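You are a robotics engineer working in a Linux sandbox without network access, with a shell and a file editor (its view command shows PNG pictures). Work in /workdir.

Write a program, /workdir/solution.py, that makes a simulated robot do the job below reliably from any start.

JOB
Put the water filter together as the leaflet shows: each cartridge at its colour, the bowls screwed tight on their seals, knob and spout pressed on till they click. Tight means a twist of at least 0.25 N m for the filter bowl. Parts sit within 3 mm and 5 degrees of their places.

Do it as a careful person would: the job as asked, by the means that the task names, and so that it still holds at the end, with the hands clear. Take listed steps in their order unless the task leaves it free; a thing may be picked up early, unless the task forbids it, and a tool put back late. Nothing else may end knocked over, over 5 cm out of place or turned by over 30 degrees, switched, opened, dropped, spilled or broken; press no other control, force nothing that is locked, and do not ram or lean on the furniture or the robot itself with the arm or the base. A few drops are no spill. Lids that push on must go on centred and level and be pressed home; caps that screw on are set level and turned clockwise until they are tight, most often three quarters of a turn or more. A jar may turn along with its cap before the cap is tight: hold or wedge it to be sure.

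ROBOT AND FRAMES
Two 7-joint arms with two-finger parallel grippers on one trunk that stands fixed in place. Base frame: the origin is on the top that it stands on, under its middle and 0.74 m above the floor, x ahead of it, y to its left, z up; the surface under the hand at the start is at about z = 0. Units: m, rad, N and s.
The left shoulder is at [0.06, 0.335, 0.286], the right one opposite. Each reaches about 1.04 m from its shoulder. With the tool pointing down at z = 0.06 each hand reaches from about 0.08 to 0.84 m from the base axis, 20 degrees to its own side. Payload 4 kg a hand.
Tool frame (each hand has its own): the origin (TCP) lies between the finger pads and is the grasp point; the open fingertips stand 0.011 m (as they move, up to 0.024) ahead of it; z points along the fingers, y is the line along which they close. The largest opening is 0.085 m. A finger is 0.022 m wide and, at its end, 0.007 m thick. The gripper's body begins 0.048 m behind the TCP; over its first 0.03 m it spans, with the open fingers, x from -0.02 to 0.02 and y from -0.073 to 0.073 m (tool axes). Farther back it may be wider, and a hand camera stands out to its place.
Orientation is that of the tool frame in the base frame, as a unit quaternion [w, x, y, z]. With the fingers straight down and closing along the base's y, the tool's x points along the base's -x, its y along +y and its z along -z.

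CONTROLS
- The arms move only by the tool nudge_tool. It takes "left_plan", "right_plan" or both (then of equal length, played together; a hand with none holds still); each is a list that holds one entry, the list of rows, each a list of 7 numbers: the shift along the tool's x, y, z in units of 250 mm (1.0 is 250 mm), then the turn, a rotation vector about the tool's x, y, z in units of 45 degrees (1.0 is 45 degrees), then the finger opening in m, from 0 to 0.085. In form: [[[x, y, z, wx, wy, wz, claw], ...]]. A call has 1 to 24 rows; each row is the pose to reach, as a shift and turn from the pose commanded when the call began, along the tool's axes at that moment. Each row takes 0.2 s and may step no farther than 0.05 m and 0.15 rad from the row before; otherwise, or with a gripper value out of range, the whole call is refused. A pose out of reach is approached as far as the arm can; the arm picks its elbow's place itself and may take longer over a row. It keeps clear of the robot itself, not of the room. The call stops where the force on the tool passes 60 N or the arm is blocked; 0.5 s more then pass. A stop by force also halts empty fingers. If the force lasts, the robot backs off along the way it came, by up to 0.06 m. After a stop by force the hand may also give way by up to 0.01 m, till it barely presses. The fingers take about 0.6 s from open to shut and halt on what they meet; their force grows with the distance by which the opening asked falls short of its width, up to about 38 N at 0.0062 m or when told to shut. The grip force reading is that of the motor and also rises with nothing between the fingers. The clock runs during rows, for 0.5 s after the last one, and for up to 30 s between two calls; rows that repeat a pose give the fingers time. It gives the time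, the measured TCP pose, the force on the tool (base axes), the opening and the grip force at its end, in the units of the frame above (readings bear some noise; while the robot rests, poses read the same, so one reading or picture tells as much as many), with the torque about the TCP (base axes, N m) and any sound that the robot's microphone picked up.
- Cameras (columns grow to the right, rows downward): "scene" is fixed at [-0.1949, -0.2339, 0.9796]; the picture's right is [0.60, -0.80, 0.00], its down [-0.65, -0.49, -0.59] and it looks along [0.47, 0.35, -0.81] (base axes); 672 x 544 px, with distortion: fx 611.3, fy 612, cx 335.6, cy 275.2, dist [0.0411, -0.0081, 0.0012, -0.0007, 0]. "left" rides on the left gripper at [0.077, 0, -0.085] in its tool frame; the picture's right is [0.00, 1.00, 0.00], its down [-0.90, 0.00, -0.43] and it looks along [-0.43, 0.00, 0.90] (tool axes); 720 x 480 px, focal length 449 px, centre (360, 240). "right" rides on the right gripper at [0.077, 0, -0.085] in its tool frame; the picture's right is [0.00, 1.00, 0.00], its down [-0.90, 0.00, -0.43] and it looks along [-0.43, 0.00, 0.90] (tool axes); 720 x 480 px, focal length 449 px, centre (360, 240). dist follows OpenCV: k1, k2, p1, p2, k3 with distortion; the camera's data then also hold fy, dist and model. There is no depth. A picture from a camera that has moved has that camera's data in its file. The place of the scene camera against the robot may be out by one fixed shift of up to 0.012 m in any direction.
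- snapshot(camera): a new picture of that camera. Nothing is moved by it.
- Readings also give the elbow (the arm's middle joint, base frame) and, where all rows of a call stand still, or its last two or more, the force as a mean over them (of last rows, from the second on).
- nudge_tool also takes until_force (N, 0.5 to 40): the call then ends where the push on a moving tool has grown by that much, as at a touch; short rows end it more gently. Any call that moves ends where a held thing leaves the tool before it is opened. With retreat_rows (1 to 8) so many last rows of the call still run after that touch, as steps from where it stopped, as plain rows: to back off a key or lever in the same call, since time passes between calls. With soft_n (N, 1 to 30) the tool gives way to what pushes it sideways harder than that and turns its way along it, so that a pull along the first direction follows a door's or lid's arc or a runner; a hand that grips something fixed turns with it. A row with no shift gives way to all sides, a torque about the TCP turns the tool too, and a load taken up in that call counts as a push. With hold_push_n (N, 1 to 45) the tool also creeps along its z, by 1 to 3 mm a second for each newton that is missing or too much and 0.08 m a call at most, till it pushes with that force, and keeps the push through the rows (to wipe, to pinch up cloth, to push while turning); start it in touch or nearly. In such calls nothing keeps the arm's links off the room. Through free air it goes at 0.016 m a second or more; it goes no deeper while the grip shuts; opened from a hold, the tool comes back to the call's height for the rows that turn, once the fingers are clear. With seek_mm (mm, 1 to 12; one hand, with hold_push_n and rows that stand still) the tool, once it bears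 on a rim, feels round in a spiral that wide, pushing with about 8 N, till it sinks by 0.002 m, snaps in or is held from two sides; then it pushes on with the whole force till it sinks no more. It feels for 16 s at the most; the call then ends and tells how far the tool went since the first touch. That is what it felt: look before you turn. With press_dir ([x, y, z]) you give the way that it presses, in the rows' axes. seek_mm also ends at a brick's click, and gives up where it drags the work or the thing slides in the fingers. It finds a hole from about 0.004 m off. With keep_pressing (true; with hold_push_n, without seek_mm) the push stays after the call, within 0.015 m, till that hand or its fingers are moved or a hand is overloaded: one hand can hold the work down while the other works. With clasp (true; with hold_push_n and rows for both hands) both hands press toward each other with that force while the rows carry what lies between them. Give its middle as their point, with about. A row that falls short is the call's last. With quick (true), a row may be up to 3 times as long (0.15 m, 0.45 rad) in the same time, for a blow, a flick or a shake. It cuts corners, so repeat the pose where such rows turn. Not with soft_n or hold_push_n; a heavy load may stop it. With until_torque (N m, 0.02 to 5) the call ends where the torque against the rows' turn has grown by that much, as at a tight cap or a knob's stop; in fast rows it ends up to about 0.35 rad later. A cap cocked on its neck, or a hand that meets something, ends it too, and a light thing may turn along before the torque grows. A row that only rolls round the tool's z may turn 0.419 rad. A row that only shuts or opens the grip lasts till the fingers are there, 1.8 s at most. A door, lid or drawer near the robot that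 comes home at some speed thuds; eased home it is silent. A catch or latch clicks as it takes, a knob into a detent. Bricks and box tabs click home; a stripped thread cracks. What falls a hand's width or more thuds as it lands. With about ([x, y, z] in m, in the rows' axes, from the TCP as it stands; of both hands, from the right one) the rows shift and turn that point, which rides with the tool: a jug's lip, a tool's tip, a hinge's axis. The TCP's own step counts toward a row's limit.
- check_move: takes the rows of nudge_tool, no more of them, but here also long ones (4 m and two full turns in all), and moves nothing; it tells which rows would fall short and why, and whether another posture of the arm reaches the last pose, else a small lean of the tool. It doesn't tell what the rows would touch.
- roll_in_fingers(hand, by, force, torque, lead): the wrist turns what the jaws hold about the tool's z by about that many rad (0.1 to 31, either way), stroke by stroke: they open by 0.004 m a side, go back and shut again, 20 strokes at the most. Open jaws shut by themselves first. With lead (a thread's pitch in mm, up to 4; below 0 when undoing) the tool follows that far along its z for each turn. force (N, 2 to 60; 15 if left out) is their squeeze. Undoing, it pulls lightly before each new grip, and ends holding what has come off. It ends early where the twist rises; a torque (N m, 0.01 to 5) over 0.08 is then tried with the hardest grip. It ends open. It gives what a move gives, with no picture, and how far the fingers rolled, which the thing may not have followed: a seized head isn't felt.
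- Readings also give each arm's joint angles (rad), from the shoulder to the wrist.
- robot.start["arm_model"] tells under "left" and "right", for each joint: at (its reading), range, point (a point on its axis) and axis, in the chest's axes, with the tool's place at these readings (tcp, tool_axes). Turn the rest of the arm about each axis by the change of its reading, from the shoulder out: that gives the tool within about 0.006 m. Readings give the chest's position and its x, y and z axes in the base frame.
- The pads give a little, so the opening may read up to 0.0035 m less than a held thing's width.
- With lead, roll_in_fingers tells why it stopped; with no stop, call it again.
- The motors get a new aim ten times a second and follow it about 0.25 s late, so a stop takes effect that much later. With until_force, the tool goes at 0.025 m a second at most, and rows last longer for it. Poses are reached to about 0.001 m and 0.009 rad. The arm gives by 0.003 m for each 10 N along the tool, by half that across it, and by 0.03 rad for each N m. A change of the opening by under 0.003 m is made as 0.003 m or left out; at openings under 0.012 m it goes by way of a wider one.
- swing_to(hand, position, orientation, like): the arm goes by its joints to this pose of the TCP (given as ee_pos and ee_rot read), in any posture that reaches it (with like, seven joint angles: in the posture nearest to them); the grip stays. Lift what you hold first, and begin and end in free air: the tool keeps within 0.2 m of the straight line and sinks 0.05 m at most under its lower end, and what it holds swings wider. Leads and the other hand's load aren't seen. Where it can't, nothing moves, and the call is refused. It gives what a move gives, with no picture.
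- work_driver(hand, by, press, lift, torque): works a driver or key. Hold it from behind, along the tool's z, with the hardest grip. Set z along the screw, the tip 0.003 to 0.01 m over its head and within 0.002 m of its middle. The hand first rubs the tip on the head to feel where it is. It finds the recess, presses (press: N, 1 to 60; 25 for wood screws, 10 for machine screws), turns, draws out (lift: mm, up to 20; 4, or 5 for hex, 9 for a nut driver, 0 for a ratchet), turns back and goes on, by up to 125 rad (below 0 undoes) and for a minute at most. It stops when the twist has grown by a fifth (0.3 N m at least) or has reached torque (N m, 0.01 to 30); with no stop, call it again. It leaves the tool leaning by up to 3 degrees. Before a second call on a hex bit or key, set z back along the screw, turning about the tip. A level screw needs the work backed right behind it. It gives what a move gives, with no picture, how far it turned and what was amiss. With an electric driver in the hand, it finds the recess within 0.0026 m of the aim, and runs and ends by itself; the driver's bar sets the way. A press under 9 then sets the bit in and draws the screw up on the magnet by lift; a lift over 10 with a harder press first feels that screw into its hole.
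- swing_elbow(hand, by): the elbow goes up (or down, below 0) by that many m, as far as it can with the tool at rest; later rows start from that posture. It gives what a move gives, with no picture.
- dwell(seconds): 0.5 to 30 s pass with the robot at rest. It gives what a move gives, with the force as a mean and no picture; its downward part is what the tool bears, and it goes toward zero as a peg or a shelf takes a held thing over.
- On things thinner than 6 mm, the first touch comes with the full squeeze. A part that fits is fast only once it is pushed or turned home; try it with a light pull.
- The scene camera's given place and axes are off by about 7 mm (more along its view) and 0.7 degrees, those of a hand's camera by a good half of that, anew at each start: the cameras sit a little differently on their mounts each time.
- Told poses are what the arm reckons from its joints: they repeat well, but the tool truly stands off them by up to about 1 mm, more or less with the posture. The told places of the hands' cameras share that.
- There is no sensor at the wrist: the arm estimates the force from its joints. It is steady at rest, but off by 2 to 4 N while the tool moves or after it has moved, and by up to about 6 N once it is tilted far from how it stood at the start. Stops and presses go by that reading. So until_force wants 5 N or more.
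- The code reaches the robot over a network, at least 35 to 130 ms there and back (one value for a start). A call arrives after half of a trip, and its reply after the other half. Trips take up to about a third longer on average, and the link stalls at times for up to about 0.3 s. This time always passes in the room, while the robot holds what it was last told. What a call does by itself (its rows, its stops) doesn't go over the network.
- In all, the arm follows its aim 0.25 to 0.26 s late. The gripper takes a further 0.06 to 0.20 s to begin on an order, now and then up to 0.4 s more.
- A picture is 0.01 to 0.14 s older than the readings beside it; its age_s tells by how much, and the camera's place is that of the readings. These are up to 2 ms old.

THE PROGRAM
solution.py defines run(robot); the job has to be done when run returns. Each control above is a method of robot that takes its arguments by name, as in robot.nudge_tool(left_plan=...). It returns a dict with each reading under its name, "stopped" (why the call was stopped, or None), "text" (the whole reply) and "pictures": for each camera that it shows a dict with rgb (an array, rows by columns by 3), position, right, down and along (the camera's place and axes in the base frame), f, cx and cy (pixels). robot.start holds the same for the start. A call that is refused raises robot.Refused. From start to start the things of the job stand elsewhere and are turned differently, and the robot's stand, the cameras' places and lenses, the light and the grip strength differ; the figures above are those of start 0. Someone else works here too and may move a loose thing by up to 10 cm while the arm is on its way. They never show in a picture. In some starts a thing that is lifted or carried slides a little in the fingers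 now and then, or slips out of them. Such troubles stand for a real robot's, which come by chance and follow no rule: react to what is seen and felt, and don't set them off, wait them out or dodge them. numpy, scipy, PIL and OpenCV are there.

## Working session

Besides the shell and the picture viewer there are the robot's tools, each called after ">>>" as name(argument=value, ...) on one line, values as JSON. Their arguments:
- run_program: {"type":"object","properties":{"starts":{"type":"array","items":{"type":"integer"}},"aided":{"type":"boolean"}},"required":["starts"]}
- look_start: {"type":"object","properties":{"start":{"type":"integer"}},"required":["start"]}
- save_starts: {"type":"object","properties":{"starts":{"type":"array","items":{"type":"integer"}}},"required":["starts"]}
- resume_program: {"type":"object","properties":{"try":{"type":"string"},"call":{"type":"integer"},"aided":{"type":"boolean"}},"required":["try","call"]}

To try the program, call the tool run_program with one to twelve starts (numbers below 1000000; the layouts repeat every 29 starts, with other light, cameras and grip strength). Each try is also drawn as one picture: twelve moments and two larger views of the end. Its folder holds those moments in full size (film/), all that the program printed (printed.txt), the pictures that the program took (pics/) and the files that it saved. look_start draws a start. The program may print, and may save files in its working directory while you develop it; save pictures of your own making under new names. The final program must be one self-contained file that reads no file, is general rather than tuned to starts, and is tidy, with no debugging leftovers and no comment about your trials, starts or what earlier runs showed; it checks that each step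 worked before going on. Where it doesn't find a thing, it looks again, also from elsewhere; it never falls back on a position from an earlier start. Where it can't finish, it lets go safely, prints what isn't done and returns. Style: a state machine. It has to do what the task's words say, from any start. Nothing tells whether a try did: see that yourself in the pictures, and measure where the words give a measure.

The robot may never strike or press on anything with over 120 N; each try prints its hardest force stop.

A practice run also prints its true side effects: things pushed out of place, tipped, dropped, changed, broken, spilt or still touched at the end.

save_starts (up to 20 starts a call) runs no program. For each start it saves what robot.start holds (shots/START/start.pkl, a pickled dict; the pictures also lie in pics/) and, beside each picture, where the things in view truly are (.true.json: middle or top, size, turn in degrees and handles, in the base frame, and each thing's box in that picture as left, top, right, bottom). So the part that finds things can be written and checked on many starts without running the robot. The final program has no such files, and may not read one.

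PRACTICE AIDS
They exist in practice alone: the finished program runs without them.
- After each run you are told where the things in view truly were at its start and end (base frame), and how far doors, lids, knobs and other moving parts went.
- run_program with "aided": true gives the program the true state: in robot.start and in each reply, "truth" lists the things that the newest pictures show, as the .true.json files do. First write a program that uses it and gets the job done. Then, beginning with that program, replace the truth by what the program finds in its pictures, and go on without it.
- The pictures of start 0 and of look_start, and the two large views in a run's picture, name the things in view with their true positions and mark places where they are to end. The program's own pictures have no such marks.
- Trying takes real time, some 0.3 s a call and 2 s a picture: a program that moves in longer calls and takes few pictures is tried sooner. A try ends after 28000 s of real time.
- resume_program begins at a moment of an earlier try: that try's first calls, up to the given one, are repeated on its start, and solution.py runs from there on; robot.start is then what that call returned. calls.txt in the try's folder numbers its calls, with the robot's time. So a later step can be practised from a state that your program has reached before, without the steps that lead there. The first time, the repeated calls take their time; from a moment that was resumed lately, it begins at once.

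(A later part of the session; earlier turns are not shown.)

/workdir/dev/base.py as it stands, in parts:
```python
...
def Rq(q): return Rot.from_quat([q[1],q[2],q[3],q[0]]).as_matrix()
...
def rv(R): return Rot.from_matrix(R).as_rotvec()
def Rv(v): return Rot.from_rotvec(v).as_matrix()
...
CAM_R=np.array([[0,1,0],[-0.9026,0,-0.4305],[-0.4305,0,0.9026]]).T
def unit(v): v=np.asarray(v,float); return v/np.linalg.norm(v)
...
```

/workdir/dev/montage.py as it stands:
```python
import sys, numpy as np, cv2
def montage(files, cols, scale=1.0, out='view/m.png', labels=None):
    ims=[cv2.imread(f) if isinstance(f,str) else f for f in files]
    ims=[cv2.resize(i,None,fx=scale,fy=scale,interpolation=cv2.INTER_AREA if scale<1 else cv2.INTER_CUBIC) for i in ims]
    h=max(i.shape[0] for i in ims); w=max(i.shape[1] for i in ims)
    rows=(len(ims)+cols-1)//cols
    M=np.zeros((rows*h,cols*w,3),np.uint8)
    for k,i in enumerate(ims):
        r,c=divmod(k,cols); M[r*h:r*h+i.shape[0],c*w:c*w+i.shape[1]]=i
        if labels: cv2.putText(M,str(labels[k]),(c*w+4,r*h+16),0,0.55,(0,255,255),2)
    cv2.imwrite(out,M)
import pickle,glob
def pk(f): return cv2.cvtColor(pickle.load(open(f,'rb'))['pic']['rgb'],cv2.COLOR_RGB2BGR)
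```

View /workdir/view/m0.png

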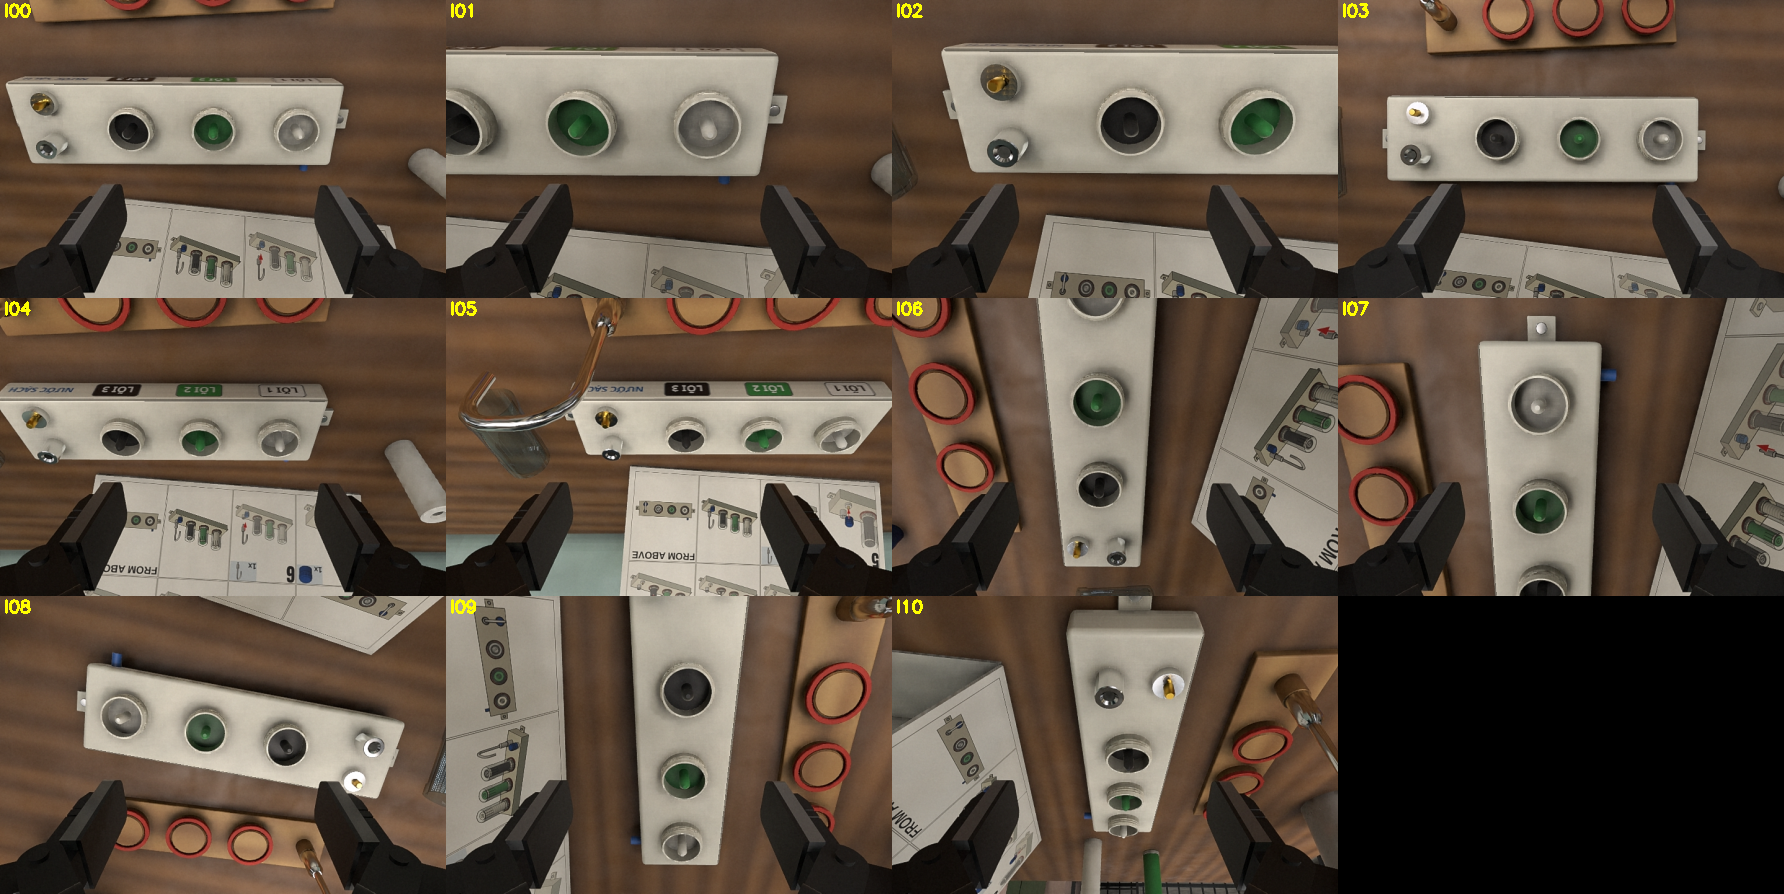

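View /workdir/view/m1.png

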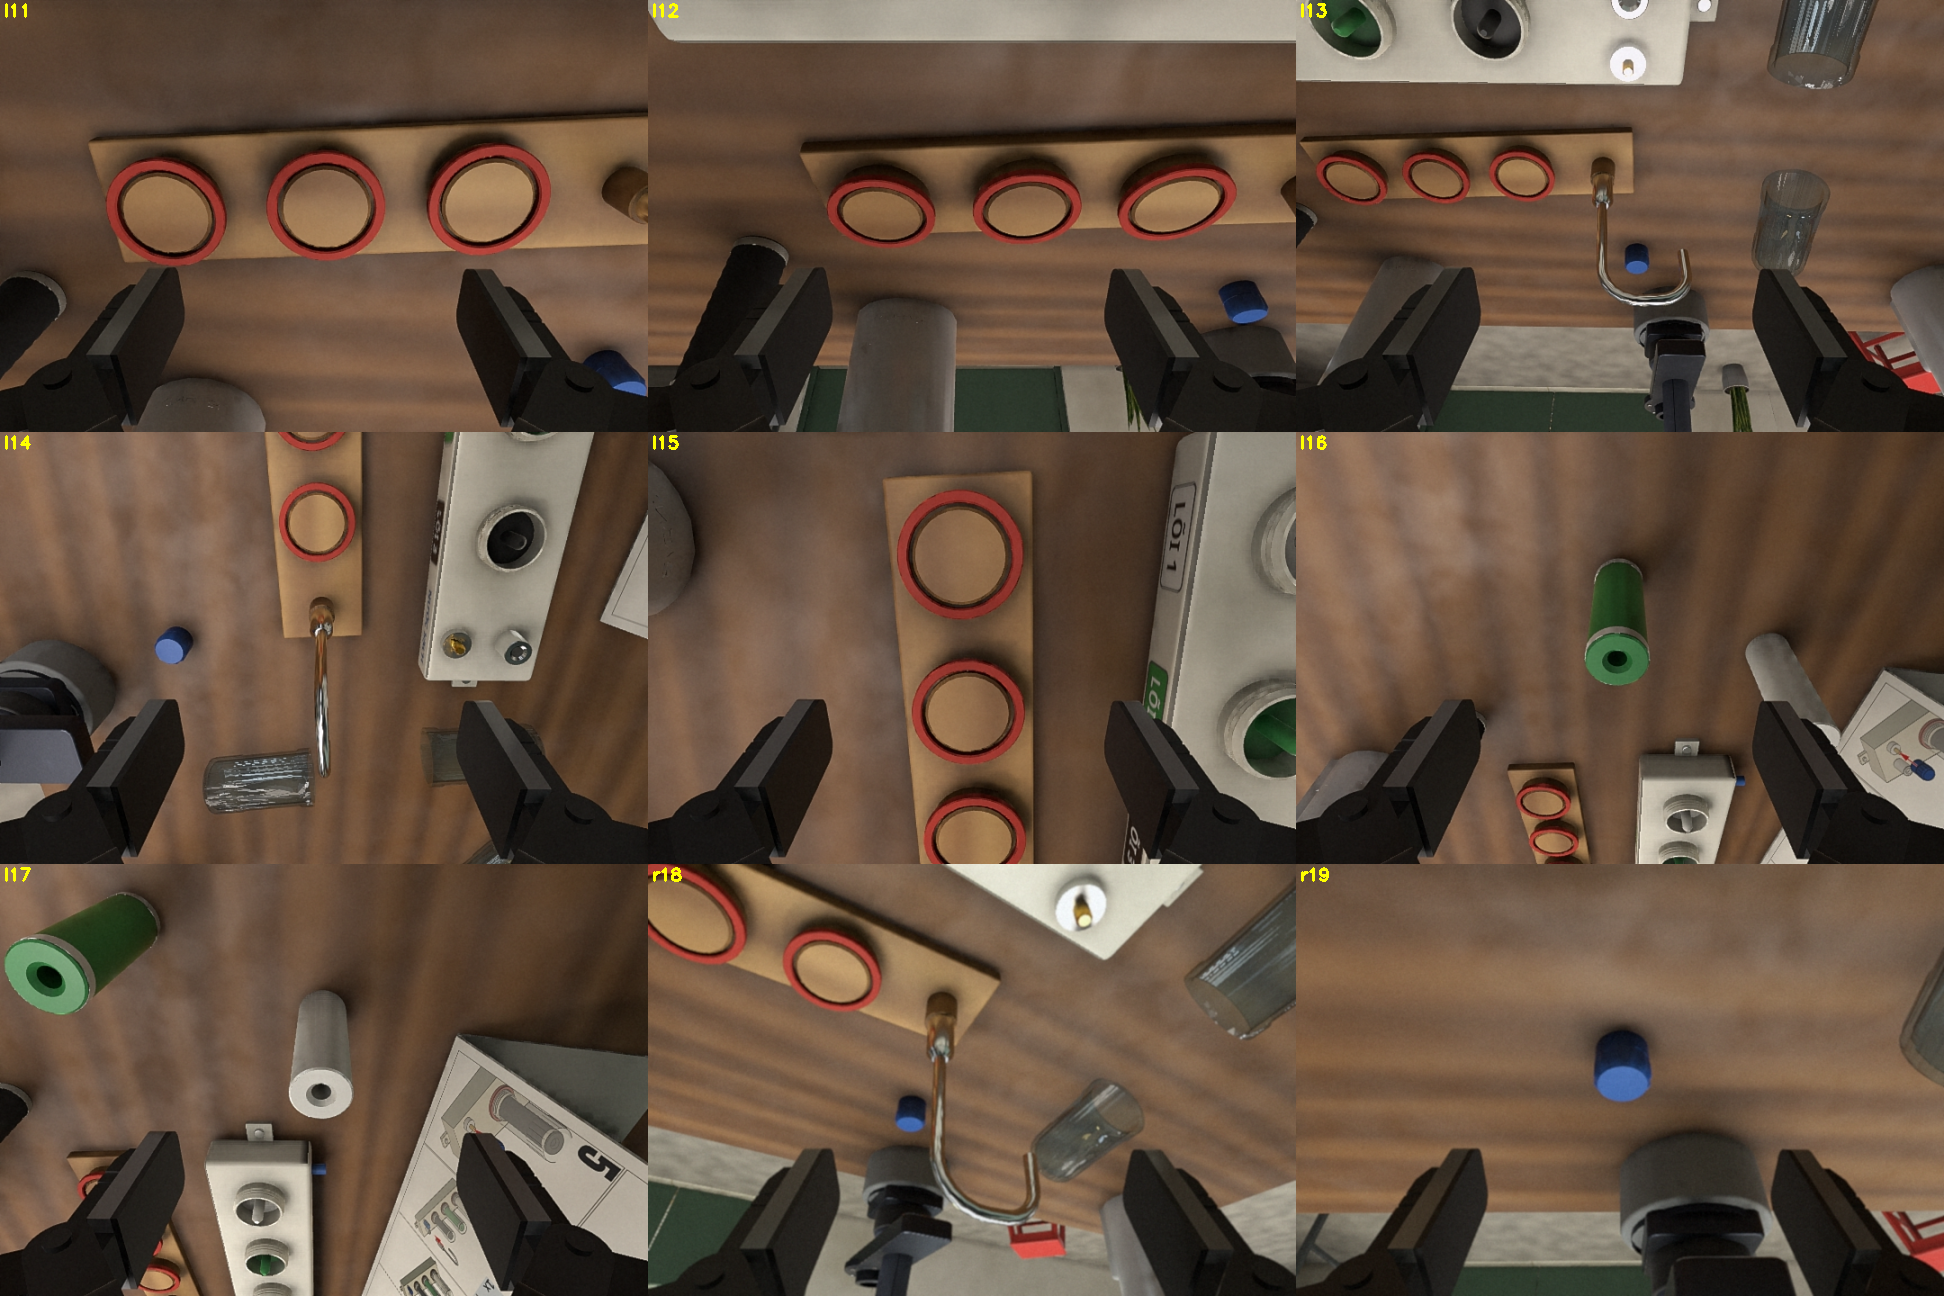

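```bash
cd /workdir; python3 -c "
import sys; sys.path.insert(0,'dev')
from montage import *
d='runs/004_start0/'
def crop(f,x,y,w=200,h=150): return pk(d+f)[y:y+h,x:x+w]
montage([crop('head_l10.pkl',260,70),crop('head_l10.pkl',260,200),crop('head_l02.pkl',90,90,200,200)[:150],crop('board_l15.pkl',520,220),crop('spout_r18.pkl',230,100),crop('cart_l17.pkl',250,330),crop('board_l12.pkl',320,160),crop('spout_r19.pkl',260,150),crop('head_l07.pkl',240,90)],3,3,'view/m0.png')
"
python3 -c "
import pickle,numpy as np,sys
sys.path.insert(0,'/workdir/dev')
from base import *
for i in [0,1,2,3,16,20]:
    d=pickle.load(open(f'/workdir/shots/{i}/start.pkl','rb'))
    for h in ['left','right']:
        p=d['pictures'][h]; R=np.array(d['arm_model'][h]['tool_axes']).T; R=Rq(d[h+'_ee_rot'])
        print(i,h,(R.T@(p['position']-d[h+'_ee_pos'])).round(4),(R.T@p['along']).round(4),(R.T@p['right']).round(4),d['arm_model'][h]['point'][0],d['chest position'])
"
```

```text
0 left [ 0.0762 -0.0003 -0.0839] [-0.4299 -0.0014  0.9029] [1.0e-04 1.0e+00 1.6e-03] [0.06, 0.33, -0.1283] [-0.0002, 0.0, 0.2859]
0 right [ 0.0774  0.0006 -0.0849] [-0.4293 -0.0016  0.9032] [8.0e-04 1.0e+00 2.2e-03] [0.06, -0.33, -0.1283] [-0.0002, 0.0, 0.2859]
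1 left [ 0.0772  0.0004 -0.084 ] [-4.294e-01 -2.000e-04  9.031e-01] [-1.e-03  1.e+00 -3.e-04] [0.06, 0.33, -0.1283] [-0.0001, 0.0002, 0.2858]
1 right [ 0.0763 -0.0008 -0.085 ] [-4.285e-01  6.000e-04  9.036e-01] [-0.0013  1.     -0.0013] [0.06, -0.33, -0.1283] [-0.0001, 0.0002, 0.2858]
2 left [ 0.0766 -0.0008 -0.0839] [-0.4293  0.0013  0.9032] [-1.0e-04  1.0e+00 -1.5e-03] [0.06, 0.33, -0.1283] [-0.0, -0.0001, 0.2859]
2 right [ 0.0769  0.0007 -0.0849] [-0.4301  0.0014  0.9028] [ 9.0e-04  1.0e+00 -1.2e-03] [0.06, -0.33, -0.1283] [-0.0, -0.0001, 0.2859]
3 left [ 0.0771 -0.0002 -0.0843] [-4.291e-01  1.000e-04  9.033e-01] [1.9e-03 1.0e+00 9.0e-04] [0.06, 0.33, -0.1283] [0.0, -0.0001, 0.2858]
3 right [ 0.076  -0.0001 -0.0849] [-0.4287  0.001   0.9034] [ 1.3e-03  1.0e+00 -4.0e-04] [0.06, -0.33, -0.1283] [0.0, -0.0001, 0.2858]
16 left [ 0.0771 -0.0001 -0.0839] [-4.315e-01  3.000e-04  9.021e-01] [1.7e-03 1.0e+00 4.0e-04] [0.06, 0.33, -0.1283] [-0.0, 0.0, 0.2857]
16 right [ 0.0762 -0.     -0.0848] [-4.322e-01 -1.000e-04  9.018e-01] [1.1e-03 1.0e+00 6.0e-04] [0.06, -0.33, -0.1283] [-0.0, 0.0, 0.2857]
20 left [ 0.0771  0.     -0.0841] [-4.285e-01  3.000e-04  9.036e-01] [2.e-03 1.e+00 7.e-04] [0.06, 0.33, -0.1283] [0.0001, -0.0001, 0.2858]
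20 right [ 0.0762  0.     -0.0847] [-4.300e-01  9.000e-04  9.028e-01] [2.1e-03 1.0e+00 1.0e-04] [0.06, -0.33, -0.1283] [0.0001, -0.0001, 0.2858]
```

View /workdir/view/m0.png

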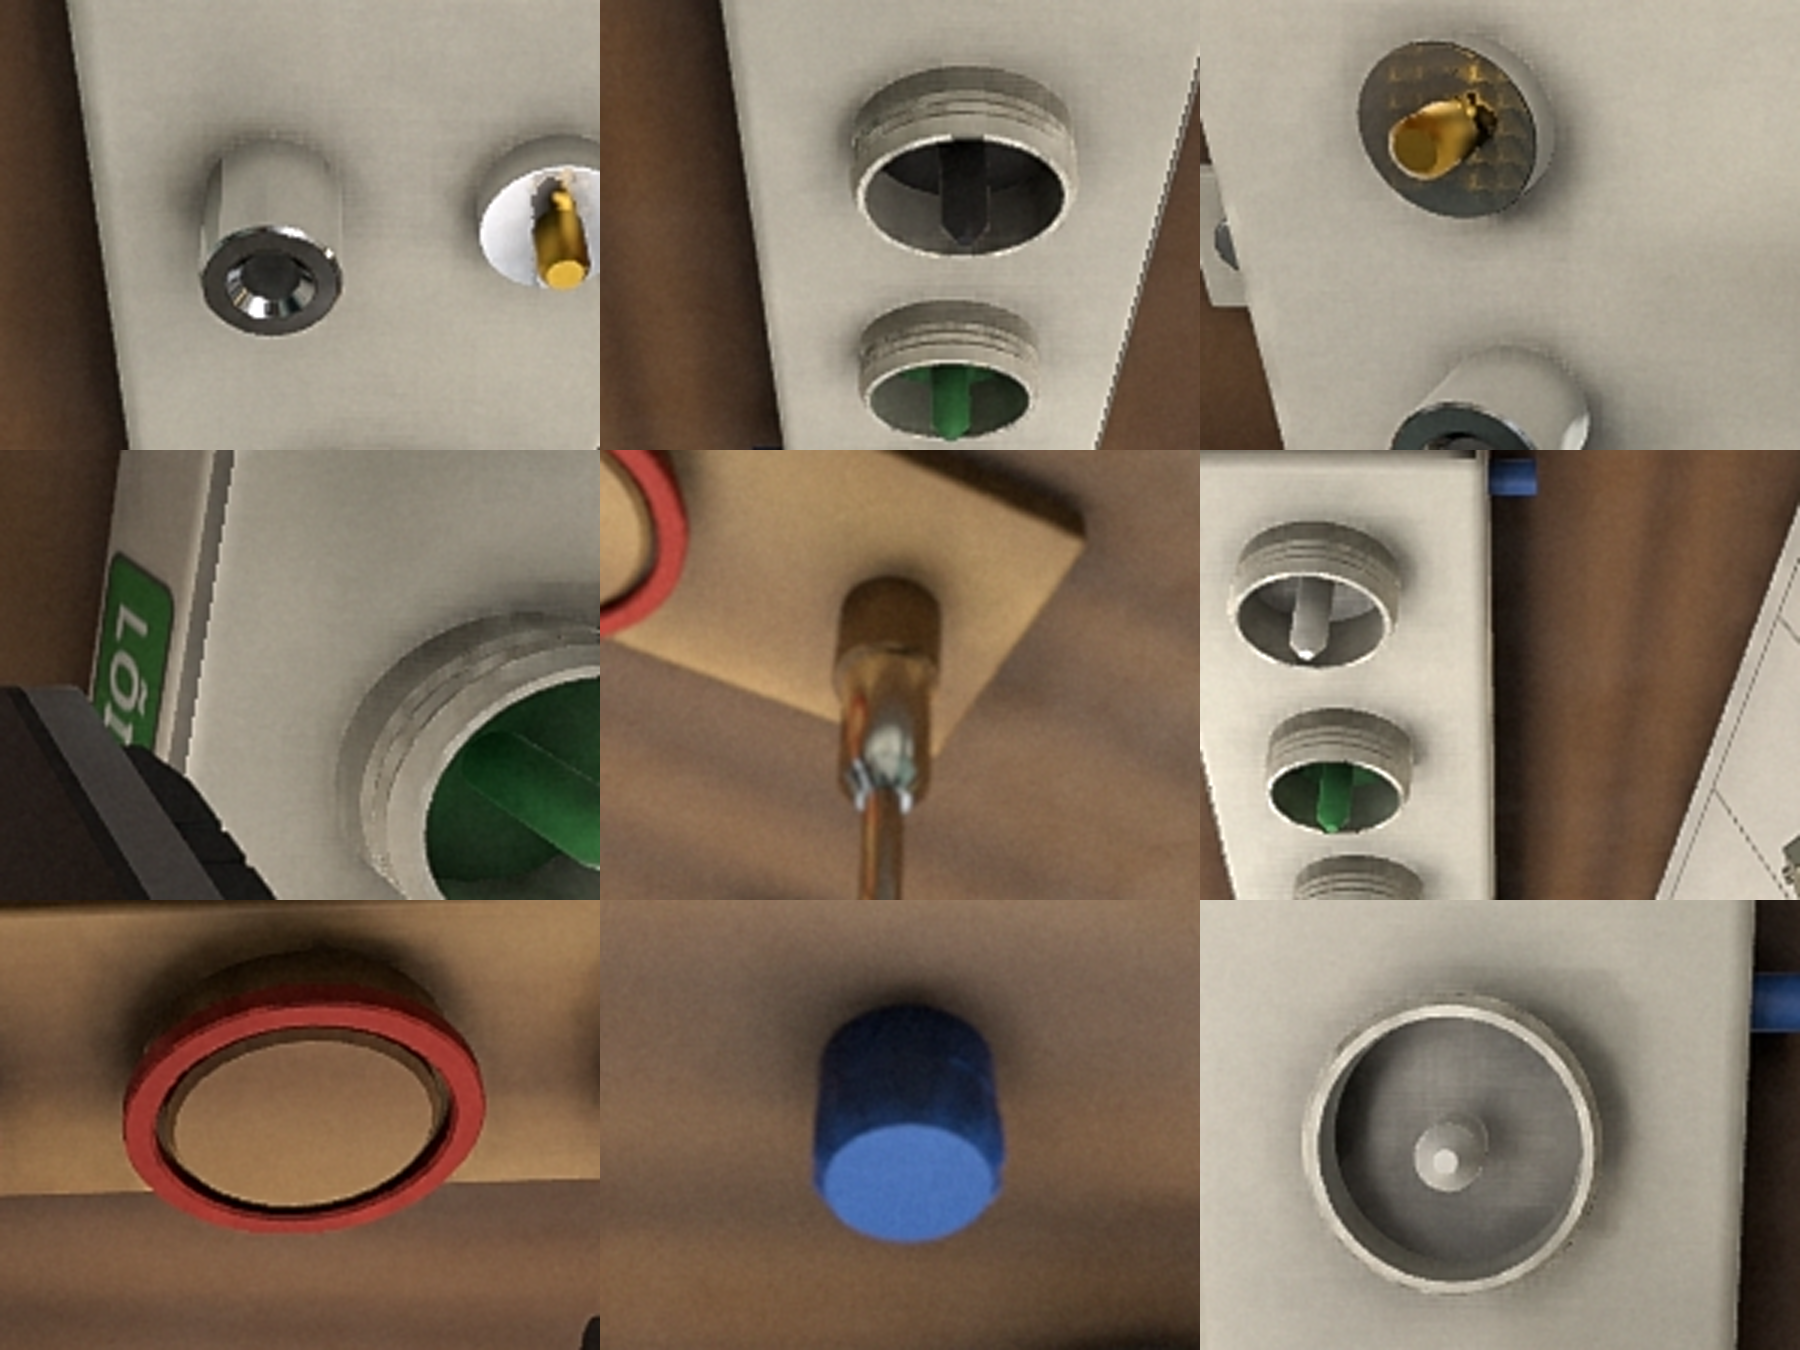

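```bash
cd /workdir; cat > dev/geo0.py <<'E'
import sys,glob,pickle,numpy as np,cv2
sys.path.insert(0,'/workdir/dev')
from base import *
from scipy.ndimage import map_coordinates
from scipy.optimize import least_squares
class V:
    def __init__(s,f):
        d=pickle.load(open(f,'rb')); p=d['pic']; s.name=f[-7:-4]; s.h='left' if s.name[0]=='l' else 'right'
        s.rgb=p['rgb']; s.c0=p['position']; R=np.array([p['right'],p['down'],p['along']]).T; u,_,w=np.linalg.svd(R); s.R0=u@w; s.f=p['f']; s.cx=p['cx']; s.cy=p['cy']
        s.tp=np.array(d['last'][s.h+'_ee_pos']); s.tR=Rq(d['last'][s.h+'_ee_rot']); s.last=d['last']
        s.g=cv2.GaussianBlur(s.rgb.astype(np.float32),(0,0),0.7)
        s.set(np.zeros(7))
    def set(s,k):
        s.c=s.c0+s.R0@k[:3]; s.R=s.R0@Rv(k[3:6]); s.ff=s.f*(1+k[6])
    def proj(s,X):
        Y=(X-s.c)@s.R; return np.stack([Y[...,0]/Y[...,2]*s.ff+s.cx-0.5,Y[...,1]/Y[...,2]*s.ff+s.cy-0.5],-1)
    def ray(s,u,v): return unit(s.R@np.array([(u+.5-s.cx)/s.ff,(v+.5-s.cy)/s.ff,1]))
    def onz(s,u,v,z): d=s.ray(u,v); return s.c+d*(z-s.c[2])/d[2]
def circ(c,r,n=48):
    a=np.arange(n)*2*np.pi/n; e=np.stack([np.cos(a),np.sin(a),0*a],1); t=np.stack([-np.sin(a),np.cos(a),0*a],1)
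    return np.asarray(c)+r*e,e
def finger(uv): return (uv[:,1]>285)&((uv[:,0]<215)|(uv[:,0]>500))
def measure(v,X,E,reach,sign,chan=None):
    T=np.cross([0,0,1.],E)
    uv=v.proj(X); t=v.proj(X+T*1e-4)-uv; t/=np.linalg.norm(t,axis=1)[:,None]; n=np.stack([t[:,1],-t[:,0]],1)
    n*=np.sign(((v.proj(X+E*1e-4)-uv)*n).sum(1))[:,None]
    s=np.arange(-reach-1,reach+1.01,0.5); P=uv[:,None,None]+s[None,:,None,None]*n[:,None,None]+np.array([-1,0,1.])[None,None,:,None]*t[:,None,None]
    img=v.g.mean(2) if chan is None else v.g@np.array(chan,np.float32)
    pr=map_coordinates(img,[P[...,1],P[...,0]],order=1,mode='nearest').mean(2)
    g=(pr[:,2:]-pr[:,:-2]); g=g*sign if sign else np.abs(g); ss=s[1:-1]
    k=np.clip(g.argmax(1),1,len(ss)-2); i=np.arange(len(k)); a,b,c=g[i,k-1],g[i,k],g[i,k+1]
    off=ss[k]+0.5*np.clip(0.5*(a-c)/np.minimum(a-2*b+c,-1e-6),-1,1)
    ok=(b>5)&(b>=a)&(b>=c)&~finger(uv)&(uv[:,0]>4)&(uv[:,0]<715)&(uv[:,1]>4)&(uv[:,1]<475)
    return uv+off[:,None]*n,n,ok
def draw(v,pts,sc=2,base=None):
    im=cv2.resize(cv2.cvtColor(v.rgb,cv2.COLOR_RGB2BGR),None,fx=sc,fy=sc,interpolation=cv2.INTER_CUBIC)
    for X in pts:
        for u in v.proj(X):
            if np.all(np.abs(u)<2000): cv2.circle(im,(int(round((u[0]+.5)*sc-.5)),int(round((u[1]+.5)*sc-.5))),1,(255,0,255),-1)
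    return im
def tri(obs):
    A=np.zeros((3,3));b=np.zeros(3)
    for v,u,w in obs:
        d=v.ray(u,w);M=np.eye(3)-np.outer(d,d);A+=M;b+=M@v.c
    return np.linalg.solve(A,b)
E
cat > dev/t1.py <<'E'
from geo0 import *
vs=[V(f) for f in sorted(glob.glob('/workdir/runs/004_start0/*_[lr][0-9][0-9].pkl'),key=lambda f:f[-6:])]
for v in vs: print(v.name,(v.tR.T@(v.c0-v.tp)).round(4),rv((v.tR@CAM_R).T@v.R0).round(4))
s=1/0.62
print(tri([(vs[0],213*s,132*s),(vs[3],(1579-1338)*s,140*s),(vs[6],(1098-892)*s,(403-298)*s),(vs[8],205*s,(734-596)*s),(vs[9],(684-446)*s,(780-596)*s)]))
print(tri([(vs[0],129*s,132*s),(vs[3],(1496-1338)*s,139*s),(vs[6],(1099-892)*s,(488-298)*s),(vs[8],287*s,(748-596)*s),(vs[9],(687-446)*s,(693-596)*s)]))
print(tri([(vs[0],297*s,132*s),(vs[3],(1662-1338)*s,140*s),(vs[8],122*s,(718-596)*s),(vs[9],(682-446)*s,(846-596)*s)]))
print(tri([(vs[0],46*s,150*s),(vs[3],(1410-1338)*s,155*s),(vs[8],374*s,(748-596)*s),(vs[10],260+271/3,70+281/3)]))
print(tri([(vs[0],41*s,104*s),(vs[3],(1417-1338)*s,113*s),(vs[8],354*s,(783-596)*s),(vs[10],260+555/3,70+228/3)]))
print(tri([(vs[2],90+215/3,90+148/3),(vs[10],260+567/3,70+275/3)]))
E
cd dev; python3 t1.py
```

```text
l00 [ 0.0765 -0.0002 -0.0838] [ 0.0003 -0.0014 -0.0008]
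l01 [ 0.0764 -0.0003 -0.0843] [-0.0007  0.0003 -0.0013]
l02 [ 0.0763 -0.     -0.0841] [ 0.0025 -0.0013  0.0003]
l03 [ 0.0759 -0.0002 -0.0844] [ 0.0008 -0.0001 -0.0012]
l04 [ 0.0763 -0.0002 -0.0837] [ 0.0017 -0.0007 -0.0003]
l05 [ 0.0766  0.0003 -0.0836] [-0.0004 -0.0032 -0.0011]
l06 [ 0.0763  0.0004 -0.0841] [-0.001   0.0017  0.0007]
l07 [ 0.0767  0.0006 -0.0843] [-0.0001  0.0002 -0.0011]
l08 [ 0.0769  0.0004 -0.0836] [0.0007 0.0022 0.0002]
l09 [ 0.0768 -0.0004 -0.0843] [ 0.0025 -0.0003  0.0013]
l10 [ 0.0774 -0.0008 -0.0838] [0.002  0.0001 0.0012]
l11 [ 0.0772  0.0001 -0.084 ] [0.0011 0.0017 0.0015]
l12 [ 0.0777  0.0003 -0.0843] [0.001  0.0005 0.0009]
l13 [ 0.0775  0.0005 -0.084 ] [ 0.0017 -0.0002  0.0013]
l14 [ 0.0767  0.0005 -0.0842] [-0.0005 -0.0001  0.0005]
l15 [ 0.0764  0.0007 -0.0842] [-0.0007 -0.0012 -0.0007]
l16 [ 0.0768  0.     -0.0841] [-0.0005  0.0006 -0.0003]
l17 [ 0.0769  0.0007 -0.0837] [-0.0025  0.      0.0006]
r18 [ 0.0763 -0.0009 -0.0846] [-0.0022  0.0022  0.    ]
r19 [ 0.0759 -0.0006 -0.0849] [0.0019 0.0028 0.0012]
[0.39465512 0.23970972 0.03545147]
[0.39408007 0.14981039 0.03579467]
[0.3950668  0.32992016 0.0341379 ]
[0.41170174 0.06270992 0.04784863]
[0.36602914 0.06347964 0.03462066]
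[0.36700974 0.06450356 0.04513142]
```

```bash
cd /workdir/dev; cat > t2.py <<'E'
from geo0 import *
from montage import montage
vs=[V(f) for f in sorted(glob.glob('/workdir/runs/004_start0/*_l[0-9][0-9].pkl'),key=lambda f:f[-6:])]
vs=vs[:11]
if len(sys.argv)>1:
    for v in vs: v.c0=v.tp+v.tR@np.array([0.0768,0,-0.0841])
C=np.array([[0.395,0.33,0.05,0.021],[0.3947,0.24,0.05,0.021],[0.394,0.15,0.05,0.021],[0.4117,0.0627,0.056,0.010],[0.366,0.0635,0.04,0.0115]]); C[:,2]-=0.01
sg=[1,1,1,1,0]
k=np.zeros(7)
for it,reach in enumerate([9,8,6,4,3,2,2,2]):
    M=[]
    for v in vs:
        v.set(k)
        for j,c in enumerate(C):
            if it<3 and j in(0,4): continue
            X,E=circ(c[:3],c[3]); uv,n,ok=measure(v,X,E,reach,sg[j]); M.append((v,j,E[ok],uv[ok],n[ok]))
    def res(x):
        k=np.r_[x[:6],x[6]*FF]; C=x[7:].reshape(-1,4); out=[]
        for v in vs: v.set(k)
        for v,j,E,uv,n in M: out.append(((v.proj(C[j,:3]+C[j,3]*E)-uv)*n).sum(1))
        return np.concatenate(out+[(x-x0)*5])
    FF=0
    x0=np.r_[k,C.ravel()]
    r=least_squares(res,x0,loss='cauchy',f_scale=max(0.4,reach/4),x_scale=1e-3)
    k=r.x[:7]; C=r.x[7:].reshape(-1,4)
    if it<3: C[0]=2*C[1]-C[2]
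    print(it,np.median(np.abs(r.fun)),k.round(4))
print((C*1000).round(2))
i=0
for v in vs:
    s=''
    for vv,j,E,uv,n in M:
        if vv is v and len(E)>20:
            e=((v.proj(C[j,:3]+C[j,3]*E)-uv)*n).sum(1); A=np.c_[n,np.ones(len(n))]; w=np.abs(e-np.median(e))<1.5
            s+=' %d:%s'%(j,np.linalg.lstsq(A[w],e[w],rcond=None)[0].round(1))
    print(v.name,s)
pickle.dump((k,C),open('k0.pkl','wb'))
montage([draw(v,[circ(c[:3],c[3])[0] for c in C],1) for v in [vs[2],vs[3],vs[8],vs[10]]],2,1,'../view/m0.png')
E
python3 t2.py tool | tail -18; python3 t2.py
```

```text
6 0.22953293652332035 [ 0.0003  0.0046 -0.0053 -0.0036  0.0019 -0.0034 -0.    ]
7 0.2289286290678531 [ 0.0003  0.0046 -0.0053 -0.0036  0.0019 -0.0034 -0.    ]
[[395.02 327.63  50.19  20.34]
 [394.9  239.58  50.32  20.32]
 [394.8  151.5   50.31  20.28]
 [412.63  64.31  56.13  10.57]
 [366.51  63.97  31.02   9.33]]
l00  0:[-0.1 -0.4 -0. ] 1:[-0.  -0.4  0. ] 2:[-0.1 -0.4  0.1] 3:[-0.2 -0.2 -0. ] 4:[-0.2 -0.2 -0.8]
l01  0:[-0.1 -0.2 -0.2] 1:[-0.  -0.2 -0.1] 2:[-0.1 -0.2 -0.1]
l02  1:[-0.8  0.5 -0.2] 2:[-0.6  0.5 -0.2] 3:[-0.4  0.5  0.1]
l03  0:[ 0.1  0.2 -0. ] 1:[0.1 0.3 0.1] 2:[0.1 0.3 0. ] 3:[-0.1  0.6 -0.2] 4:[ 0.2 -0.   0.2]
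l04  0:[-0.3  0.   0.1] 1:[-0.1  0.1  0. ] 2:[-0.2  0.1  0.1] 3:[-0.2  0.2  0.5] 4:[-0.3 -0.1  0.9]
l05  0:[0.1 0.1 0. ] 1:[0.4 0.2 0. ] 2:[0.5 0.1 0.1] 3:[ 0.6 -0.   0.4] 4:[ 0.1 -0.5  0.2]
l06  1:[-0.2  0.1 -0.1] 2:[-0.1 -0.2 -0. ] 3:[ 0.1 -0.4  0.1] 4:[0.1 0.5 0.2]
l07  0:[ 0.5 -0.1 -0.1] 1:[ 0.3 -0.1 -0. ]
l08  0:[-0.2 -0.   0. ] 1:[-0.1 -0.1  0. ] 2:[-0.2 -0.4 -0. ] 3:[ 0.3 -0.5 -1.1]
l09  0:[ 0.2 -0.   0.1] 1:[0.3 0.  0. ] 2:[ 0.2 -0.1 -0. ]
l10  0:[-0.2  0.4  0.4] 1:[0.1 0.1 0.1] 2:[0.3 0.1 0.1] 3:[ 0.6 -0.   0.1] 4:[-0.3  0.1 -0.1]
0 0.33086181841412654 [ 0.0004  0.0043 -0.0038 -0.0029  0.0017 -0.0041 -0.    ]
1 0.29986657969161556 [ 0.0004  0.0044 -0.0038 -0.0029  0.0014 -0.0041 -0.    ]
2 0.27905593471262435 [ 0.0004  0.0044 -0.0039 -0.0027  0.0016 -0.0037 -0.    ]
3 0.28959630115475554 [ 0.0004  0.0043 -0.0041 -0.0032  0.0016 -0.0036 -0.    ]
4 0.28087991240933247 [ 0.0005  0.0043 -0.0043 -0.0033  0.0013 -0.0035 -0.    ]
5 0.260292236100275 [ 0.0005  0.0043 -0.0043 -0.0032  0.0012 -0.0033 -0.    ]
6 0.255773867987769 [ 0.0005  0.0043 -0.0043 -0.0032  0.0011 -0.0033  0.    ]
7 0.2560955147429311 [ 0.0005  0.0043 -0.0043 -0.0032  0.0012 -0.0034  0.    ]
[[395.5  327.37  49.15  20.36]
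 [395.34 239.35  49.38  20.3 ]
 [395.2  151.4   49.46  20.24]
 [413.1   64.22  55.05  10.6 ]
 [368.25  64.47  32.9   11.82]]
l00  0:[0.1 0.  0. ] 1:[0.  0.1 0. ] 2:[-0.1  0.1  0. ] 3:[-0.1  0.2  0. ] 4:[ 0.1  0.3 -0.2]
l01  0:[-0.2 -0.2 -0.2] 1:[ 0.1 -0.2 -0.1] 2:[ 0.2 -0.2 -0.2]
l02  1:[-0.9  0.3 -0.1] 2:[-0.8  0.3 -0.2] 3:[-0.6  0.5  0.1] 4:[-0.2  0.4 -0.5]
l03  0:[0.2 0.1 0.1] 1:[0.2 0.1 0.1] 2:[ 0.2  0.1 -0. ] 3:[ 0.1  0.5 -0.2] 4:[ 0.2  0.3 -0.1]
l04  0:[-0.1 -0.3  0.1] 1:[-0.1 -0.2  0.1] 2:[-0.2 -0.1  0.1] 3:[-0.2 -0.1  0.5] 4:[-0.2 -0.2  0.1]
l05  0:[-0.   0.1  0.1] 1:[0.1 0.3 0. ] 2:[0.1 0.3 0.1] 3:[ 0.  -0.   0.4] 4:[-0.2  0.1  0. ]
l06  1:[-0.1 -0.4 -0.1] 2:[ 0.  -0.5 -0. ] 3:[ 0.2 -0.7  0.1] 4:[ 0.3 -0.2  0.5]
l07  0:[ 0.3  0.4 -0. ] 1:[ 0.1  0.2 -0.1]
l08  0:[-0.5 -0.1  0.1] 1:[-0.2 -0.1  0.1] 2:[-0.1 -0.2 -0. ] 3:[ 0.6 -0.5 -1. ]
l09  0:[ 0.2 -0.3  0.1] 1:[ 0.3 -0.3  0. ] 2:[ 0.3 -0.3 -0.1]
l10  0:[0.3 0.7 0.4] 1:[0.8 0.6 0.1] 2:[1.  0.8 0.1] 3:[ 1.1 -0.1  0.4]
```

```bash
cd /workdir/dev; cat >> geo0.py <<'E'
KL=np.array([0.0003,0.0046,-0.0053,-0.0036,0.0019,-0.0034,0])
def load(pat,k=KL):
    vs=[V(f) for f in sorted(glob.glob(pat),key=lambda f:f[-6:])]
    for v in vs: v.c0=v.tp+v.tR@np.array([0.0768,0,-0.0841]); v.set(k)
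    return vs
def fitc(vs,c,sign,chan=None,side=0,fixxy=False,reaches=(4,3,2,2),fixz=False):
    c=np.array(c,float)/1000
    for reach in reaches:
        M=[]
        for v in vs:
            X,E=circ(c[:3],c[3],72); uv,n,ok=measure(v,X,E,reach,sign,chan)
            if side: ok&=(((v.c-X)*E).sum(1)*side>0)
            M.append((v,E[ok],uv[ok],n[ok]))
        w=np.array([1e5*fixxy+5,1e5*fixxy+5,5+1e5*fixz,5]); c0=c.copy()
        r=least_squares(lambda c:np.concatenate([((v.proj(c[:3]+c[3]*E)-uv)*n).sum(1) for v,E,uv,n in M]+[(c-c0)*w]),c,loss='cauchy',f_scale=0.5,x_scale=1e-3); c=r.x
    return (c*1000).round(2),len(r.fun),np.median(np.abs(r.fun)).round(2)
def rect(v,o,a,b,ra,rb,res=0.0002,grid=0.01):
    """picture of the plane o + s a + t b"""
    s=np.arange(ra[0],ra[1],res); t=np.arange(rb[1],rb[0],-res)
    uv=v.proj(np.asarray(o)+s[None,:,None]*np.asarray(a)+t[:,None,None]*np.asarray(b)).astype(np.float32)
    im=cv2.remap(cv2.cvtColor(v.rgb,cv2.COLOR_RGB2BGR),uv[...,0],uv[...,1],cv2.INTER_CUBIC)
    for x in np.arange(np.ceil(ra[0]/grid),ra[1]/grid):
        for y in np.arange(np.ceil(rb[0]/grid),rb[1]/grid):
            cv2.circle(im,(int(round((x*grid-ra[0])/res)),int(round((rb[1]-y*grid)/res))),2 if (x==0 or y==0) else 1,(255,255,0),-1)
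    return im
E
cat > t3.py <<'E'
from geo0 import *
from montage import montage
vs=load('/workdir/runs/004_start0/*_l[0-9][0-9].pkl'); H=vs[:11]
print('green floor',fitc(H,[394.9,239.58,35,20],-1,[-.5,1,-.5],side=-1,fixxy=True))
print('neck rim outer',fitc(H,[394.9,239.58,50.3,22.2],-1,side=-1,fixxy=True,fixz=True,reaches=(2,2,1)))
print('stem disc',fitc(H,[368,64.4,40,12],0,reaches=(6,4,3,2,2)))
print('stem disc far',fitc(H,[368,64.4,40,12],0,side=-1,reaches=(6,4,3,2,2)))
print('sock',fitc(H,[412.6,64.3,56,10.6],1,side=-1))
B=[vs[i] for i in (11,12,13,14,15)]
red=[1,-1.2,0.2]
for c in ([244,319],[248,240],[252,160]):
    print('seal out far',fitc(B,c+[25,29.3],-1,red,side=-1), 'in near',fitc(B,c+[25,24],1,red,side=1))
print('boss',fitc(B,[248,240,25,20],-1,side=0,reaches=(5,3,2)))
print('cart',fitc(vs[16:18],[326,573,104,17],-1,side=-1),fitc(vs[16:18],[452,507,104,17],-1,side=-1))
v=vs[13]; v2=vs[14]
sp=np.array([0.2545,0.0875,0]); a=np.array([np.sin(np.radians(3)),-np.cos(np.radians(3)),0])
print(tri([(vs[13],(1603-1296)/.9,190/.9),(vs[14],321/.9,(620-432)/.9)]))
ims=[rect(vs[13],sp,a,[0,0,1],(-0.03,0.09),(0,0.17)),rect(vs[5],sp,a,[0,0,1],(-0.03,0.09),(0,0.17)),
 rect(vs[10],[0.3949,0.0643,0],[1,0,0],[0,0,1],(-0.06,0.06),(0,0.17))]
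montage(ims,3,1,'../view/m0.png')
ims=[rect(vs[3],[0.3949,0.23958,0.034],[-0.0012,-1,0],[1,-0.0012,0],(-0.16,0.24),(-0.07,0.07),res=0.00025),
     rect(vs[13],[0.248,0.24,0.008],a,[-a[1],a[0],0],(-0.16,0.24),(-0.07,0.07),res=0.00025)]
montage(ims,1,1,'../view/m1.png')
E
python3 t3.py
```

```text
green floor (array([394.9 , 239.58,  34.38,  20.14]), 103, np.float64(0.24))
neck rim outer (array([394.69, 239.58,  50.3 ,  22.12]), 330, np.float64(0.27))
stem disc (array([367.63,  64.53,  42.12,  11.96]), 492, np.float64(0.35))
stem disc far (array([367.66,  64.63,  42.09,  12.  ]), 246, np.float64(0.32))
sock (array([412.69,  64.24,  55.92,  10.61]), 269, np.float64(0.29))
seal out far (array([243.23, 319.22,  24.22,  29.45]), 185, np.float64(0.36)) in near (array([243.77, 319.27,  24.44,  24.39]), 104, np.float64(0.33))
seal out far (array([247.08, 239.15,  24.6 ,  29.28]), 177, np.float64(0.39)) in near (array([247.27, 239.14,  24.67,  24.55]), 143, np.float64(0.32))
seal out far (array([251.48, 159.25,  25.4 ,  29.19]), 190, np.float64(0.36)) in near (array([251.01, 159.06,  24.69,  24.44]), 159, np.float64(0.33))
boss (array([247.18, 239.11,  24.59,  21.2 ]), 290, np.float64(0.44))
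cart (array([325.59, 572.35, 104.85,  16.94]), 77, np.float64(0.16)) (array([452.02, 506.49, 104.47,  17.68]), 43, np.float64(0.08))
[0.2545764  0.08512191 0.04290502]
```

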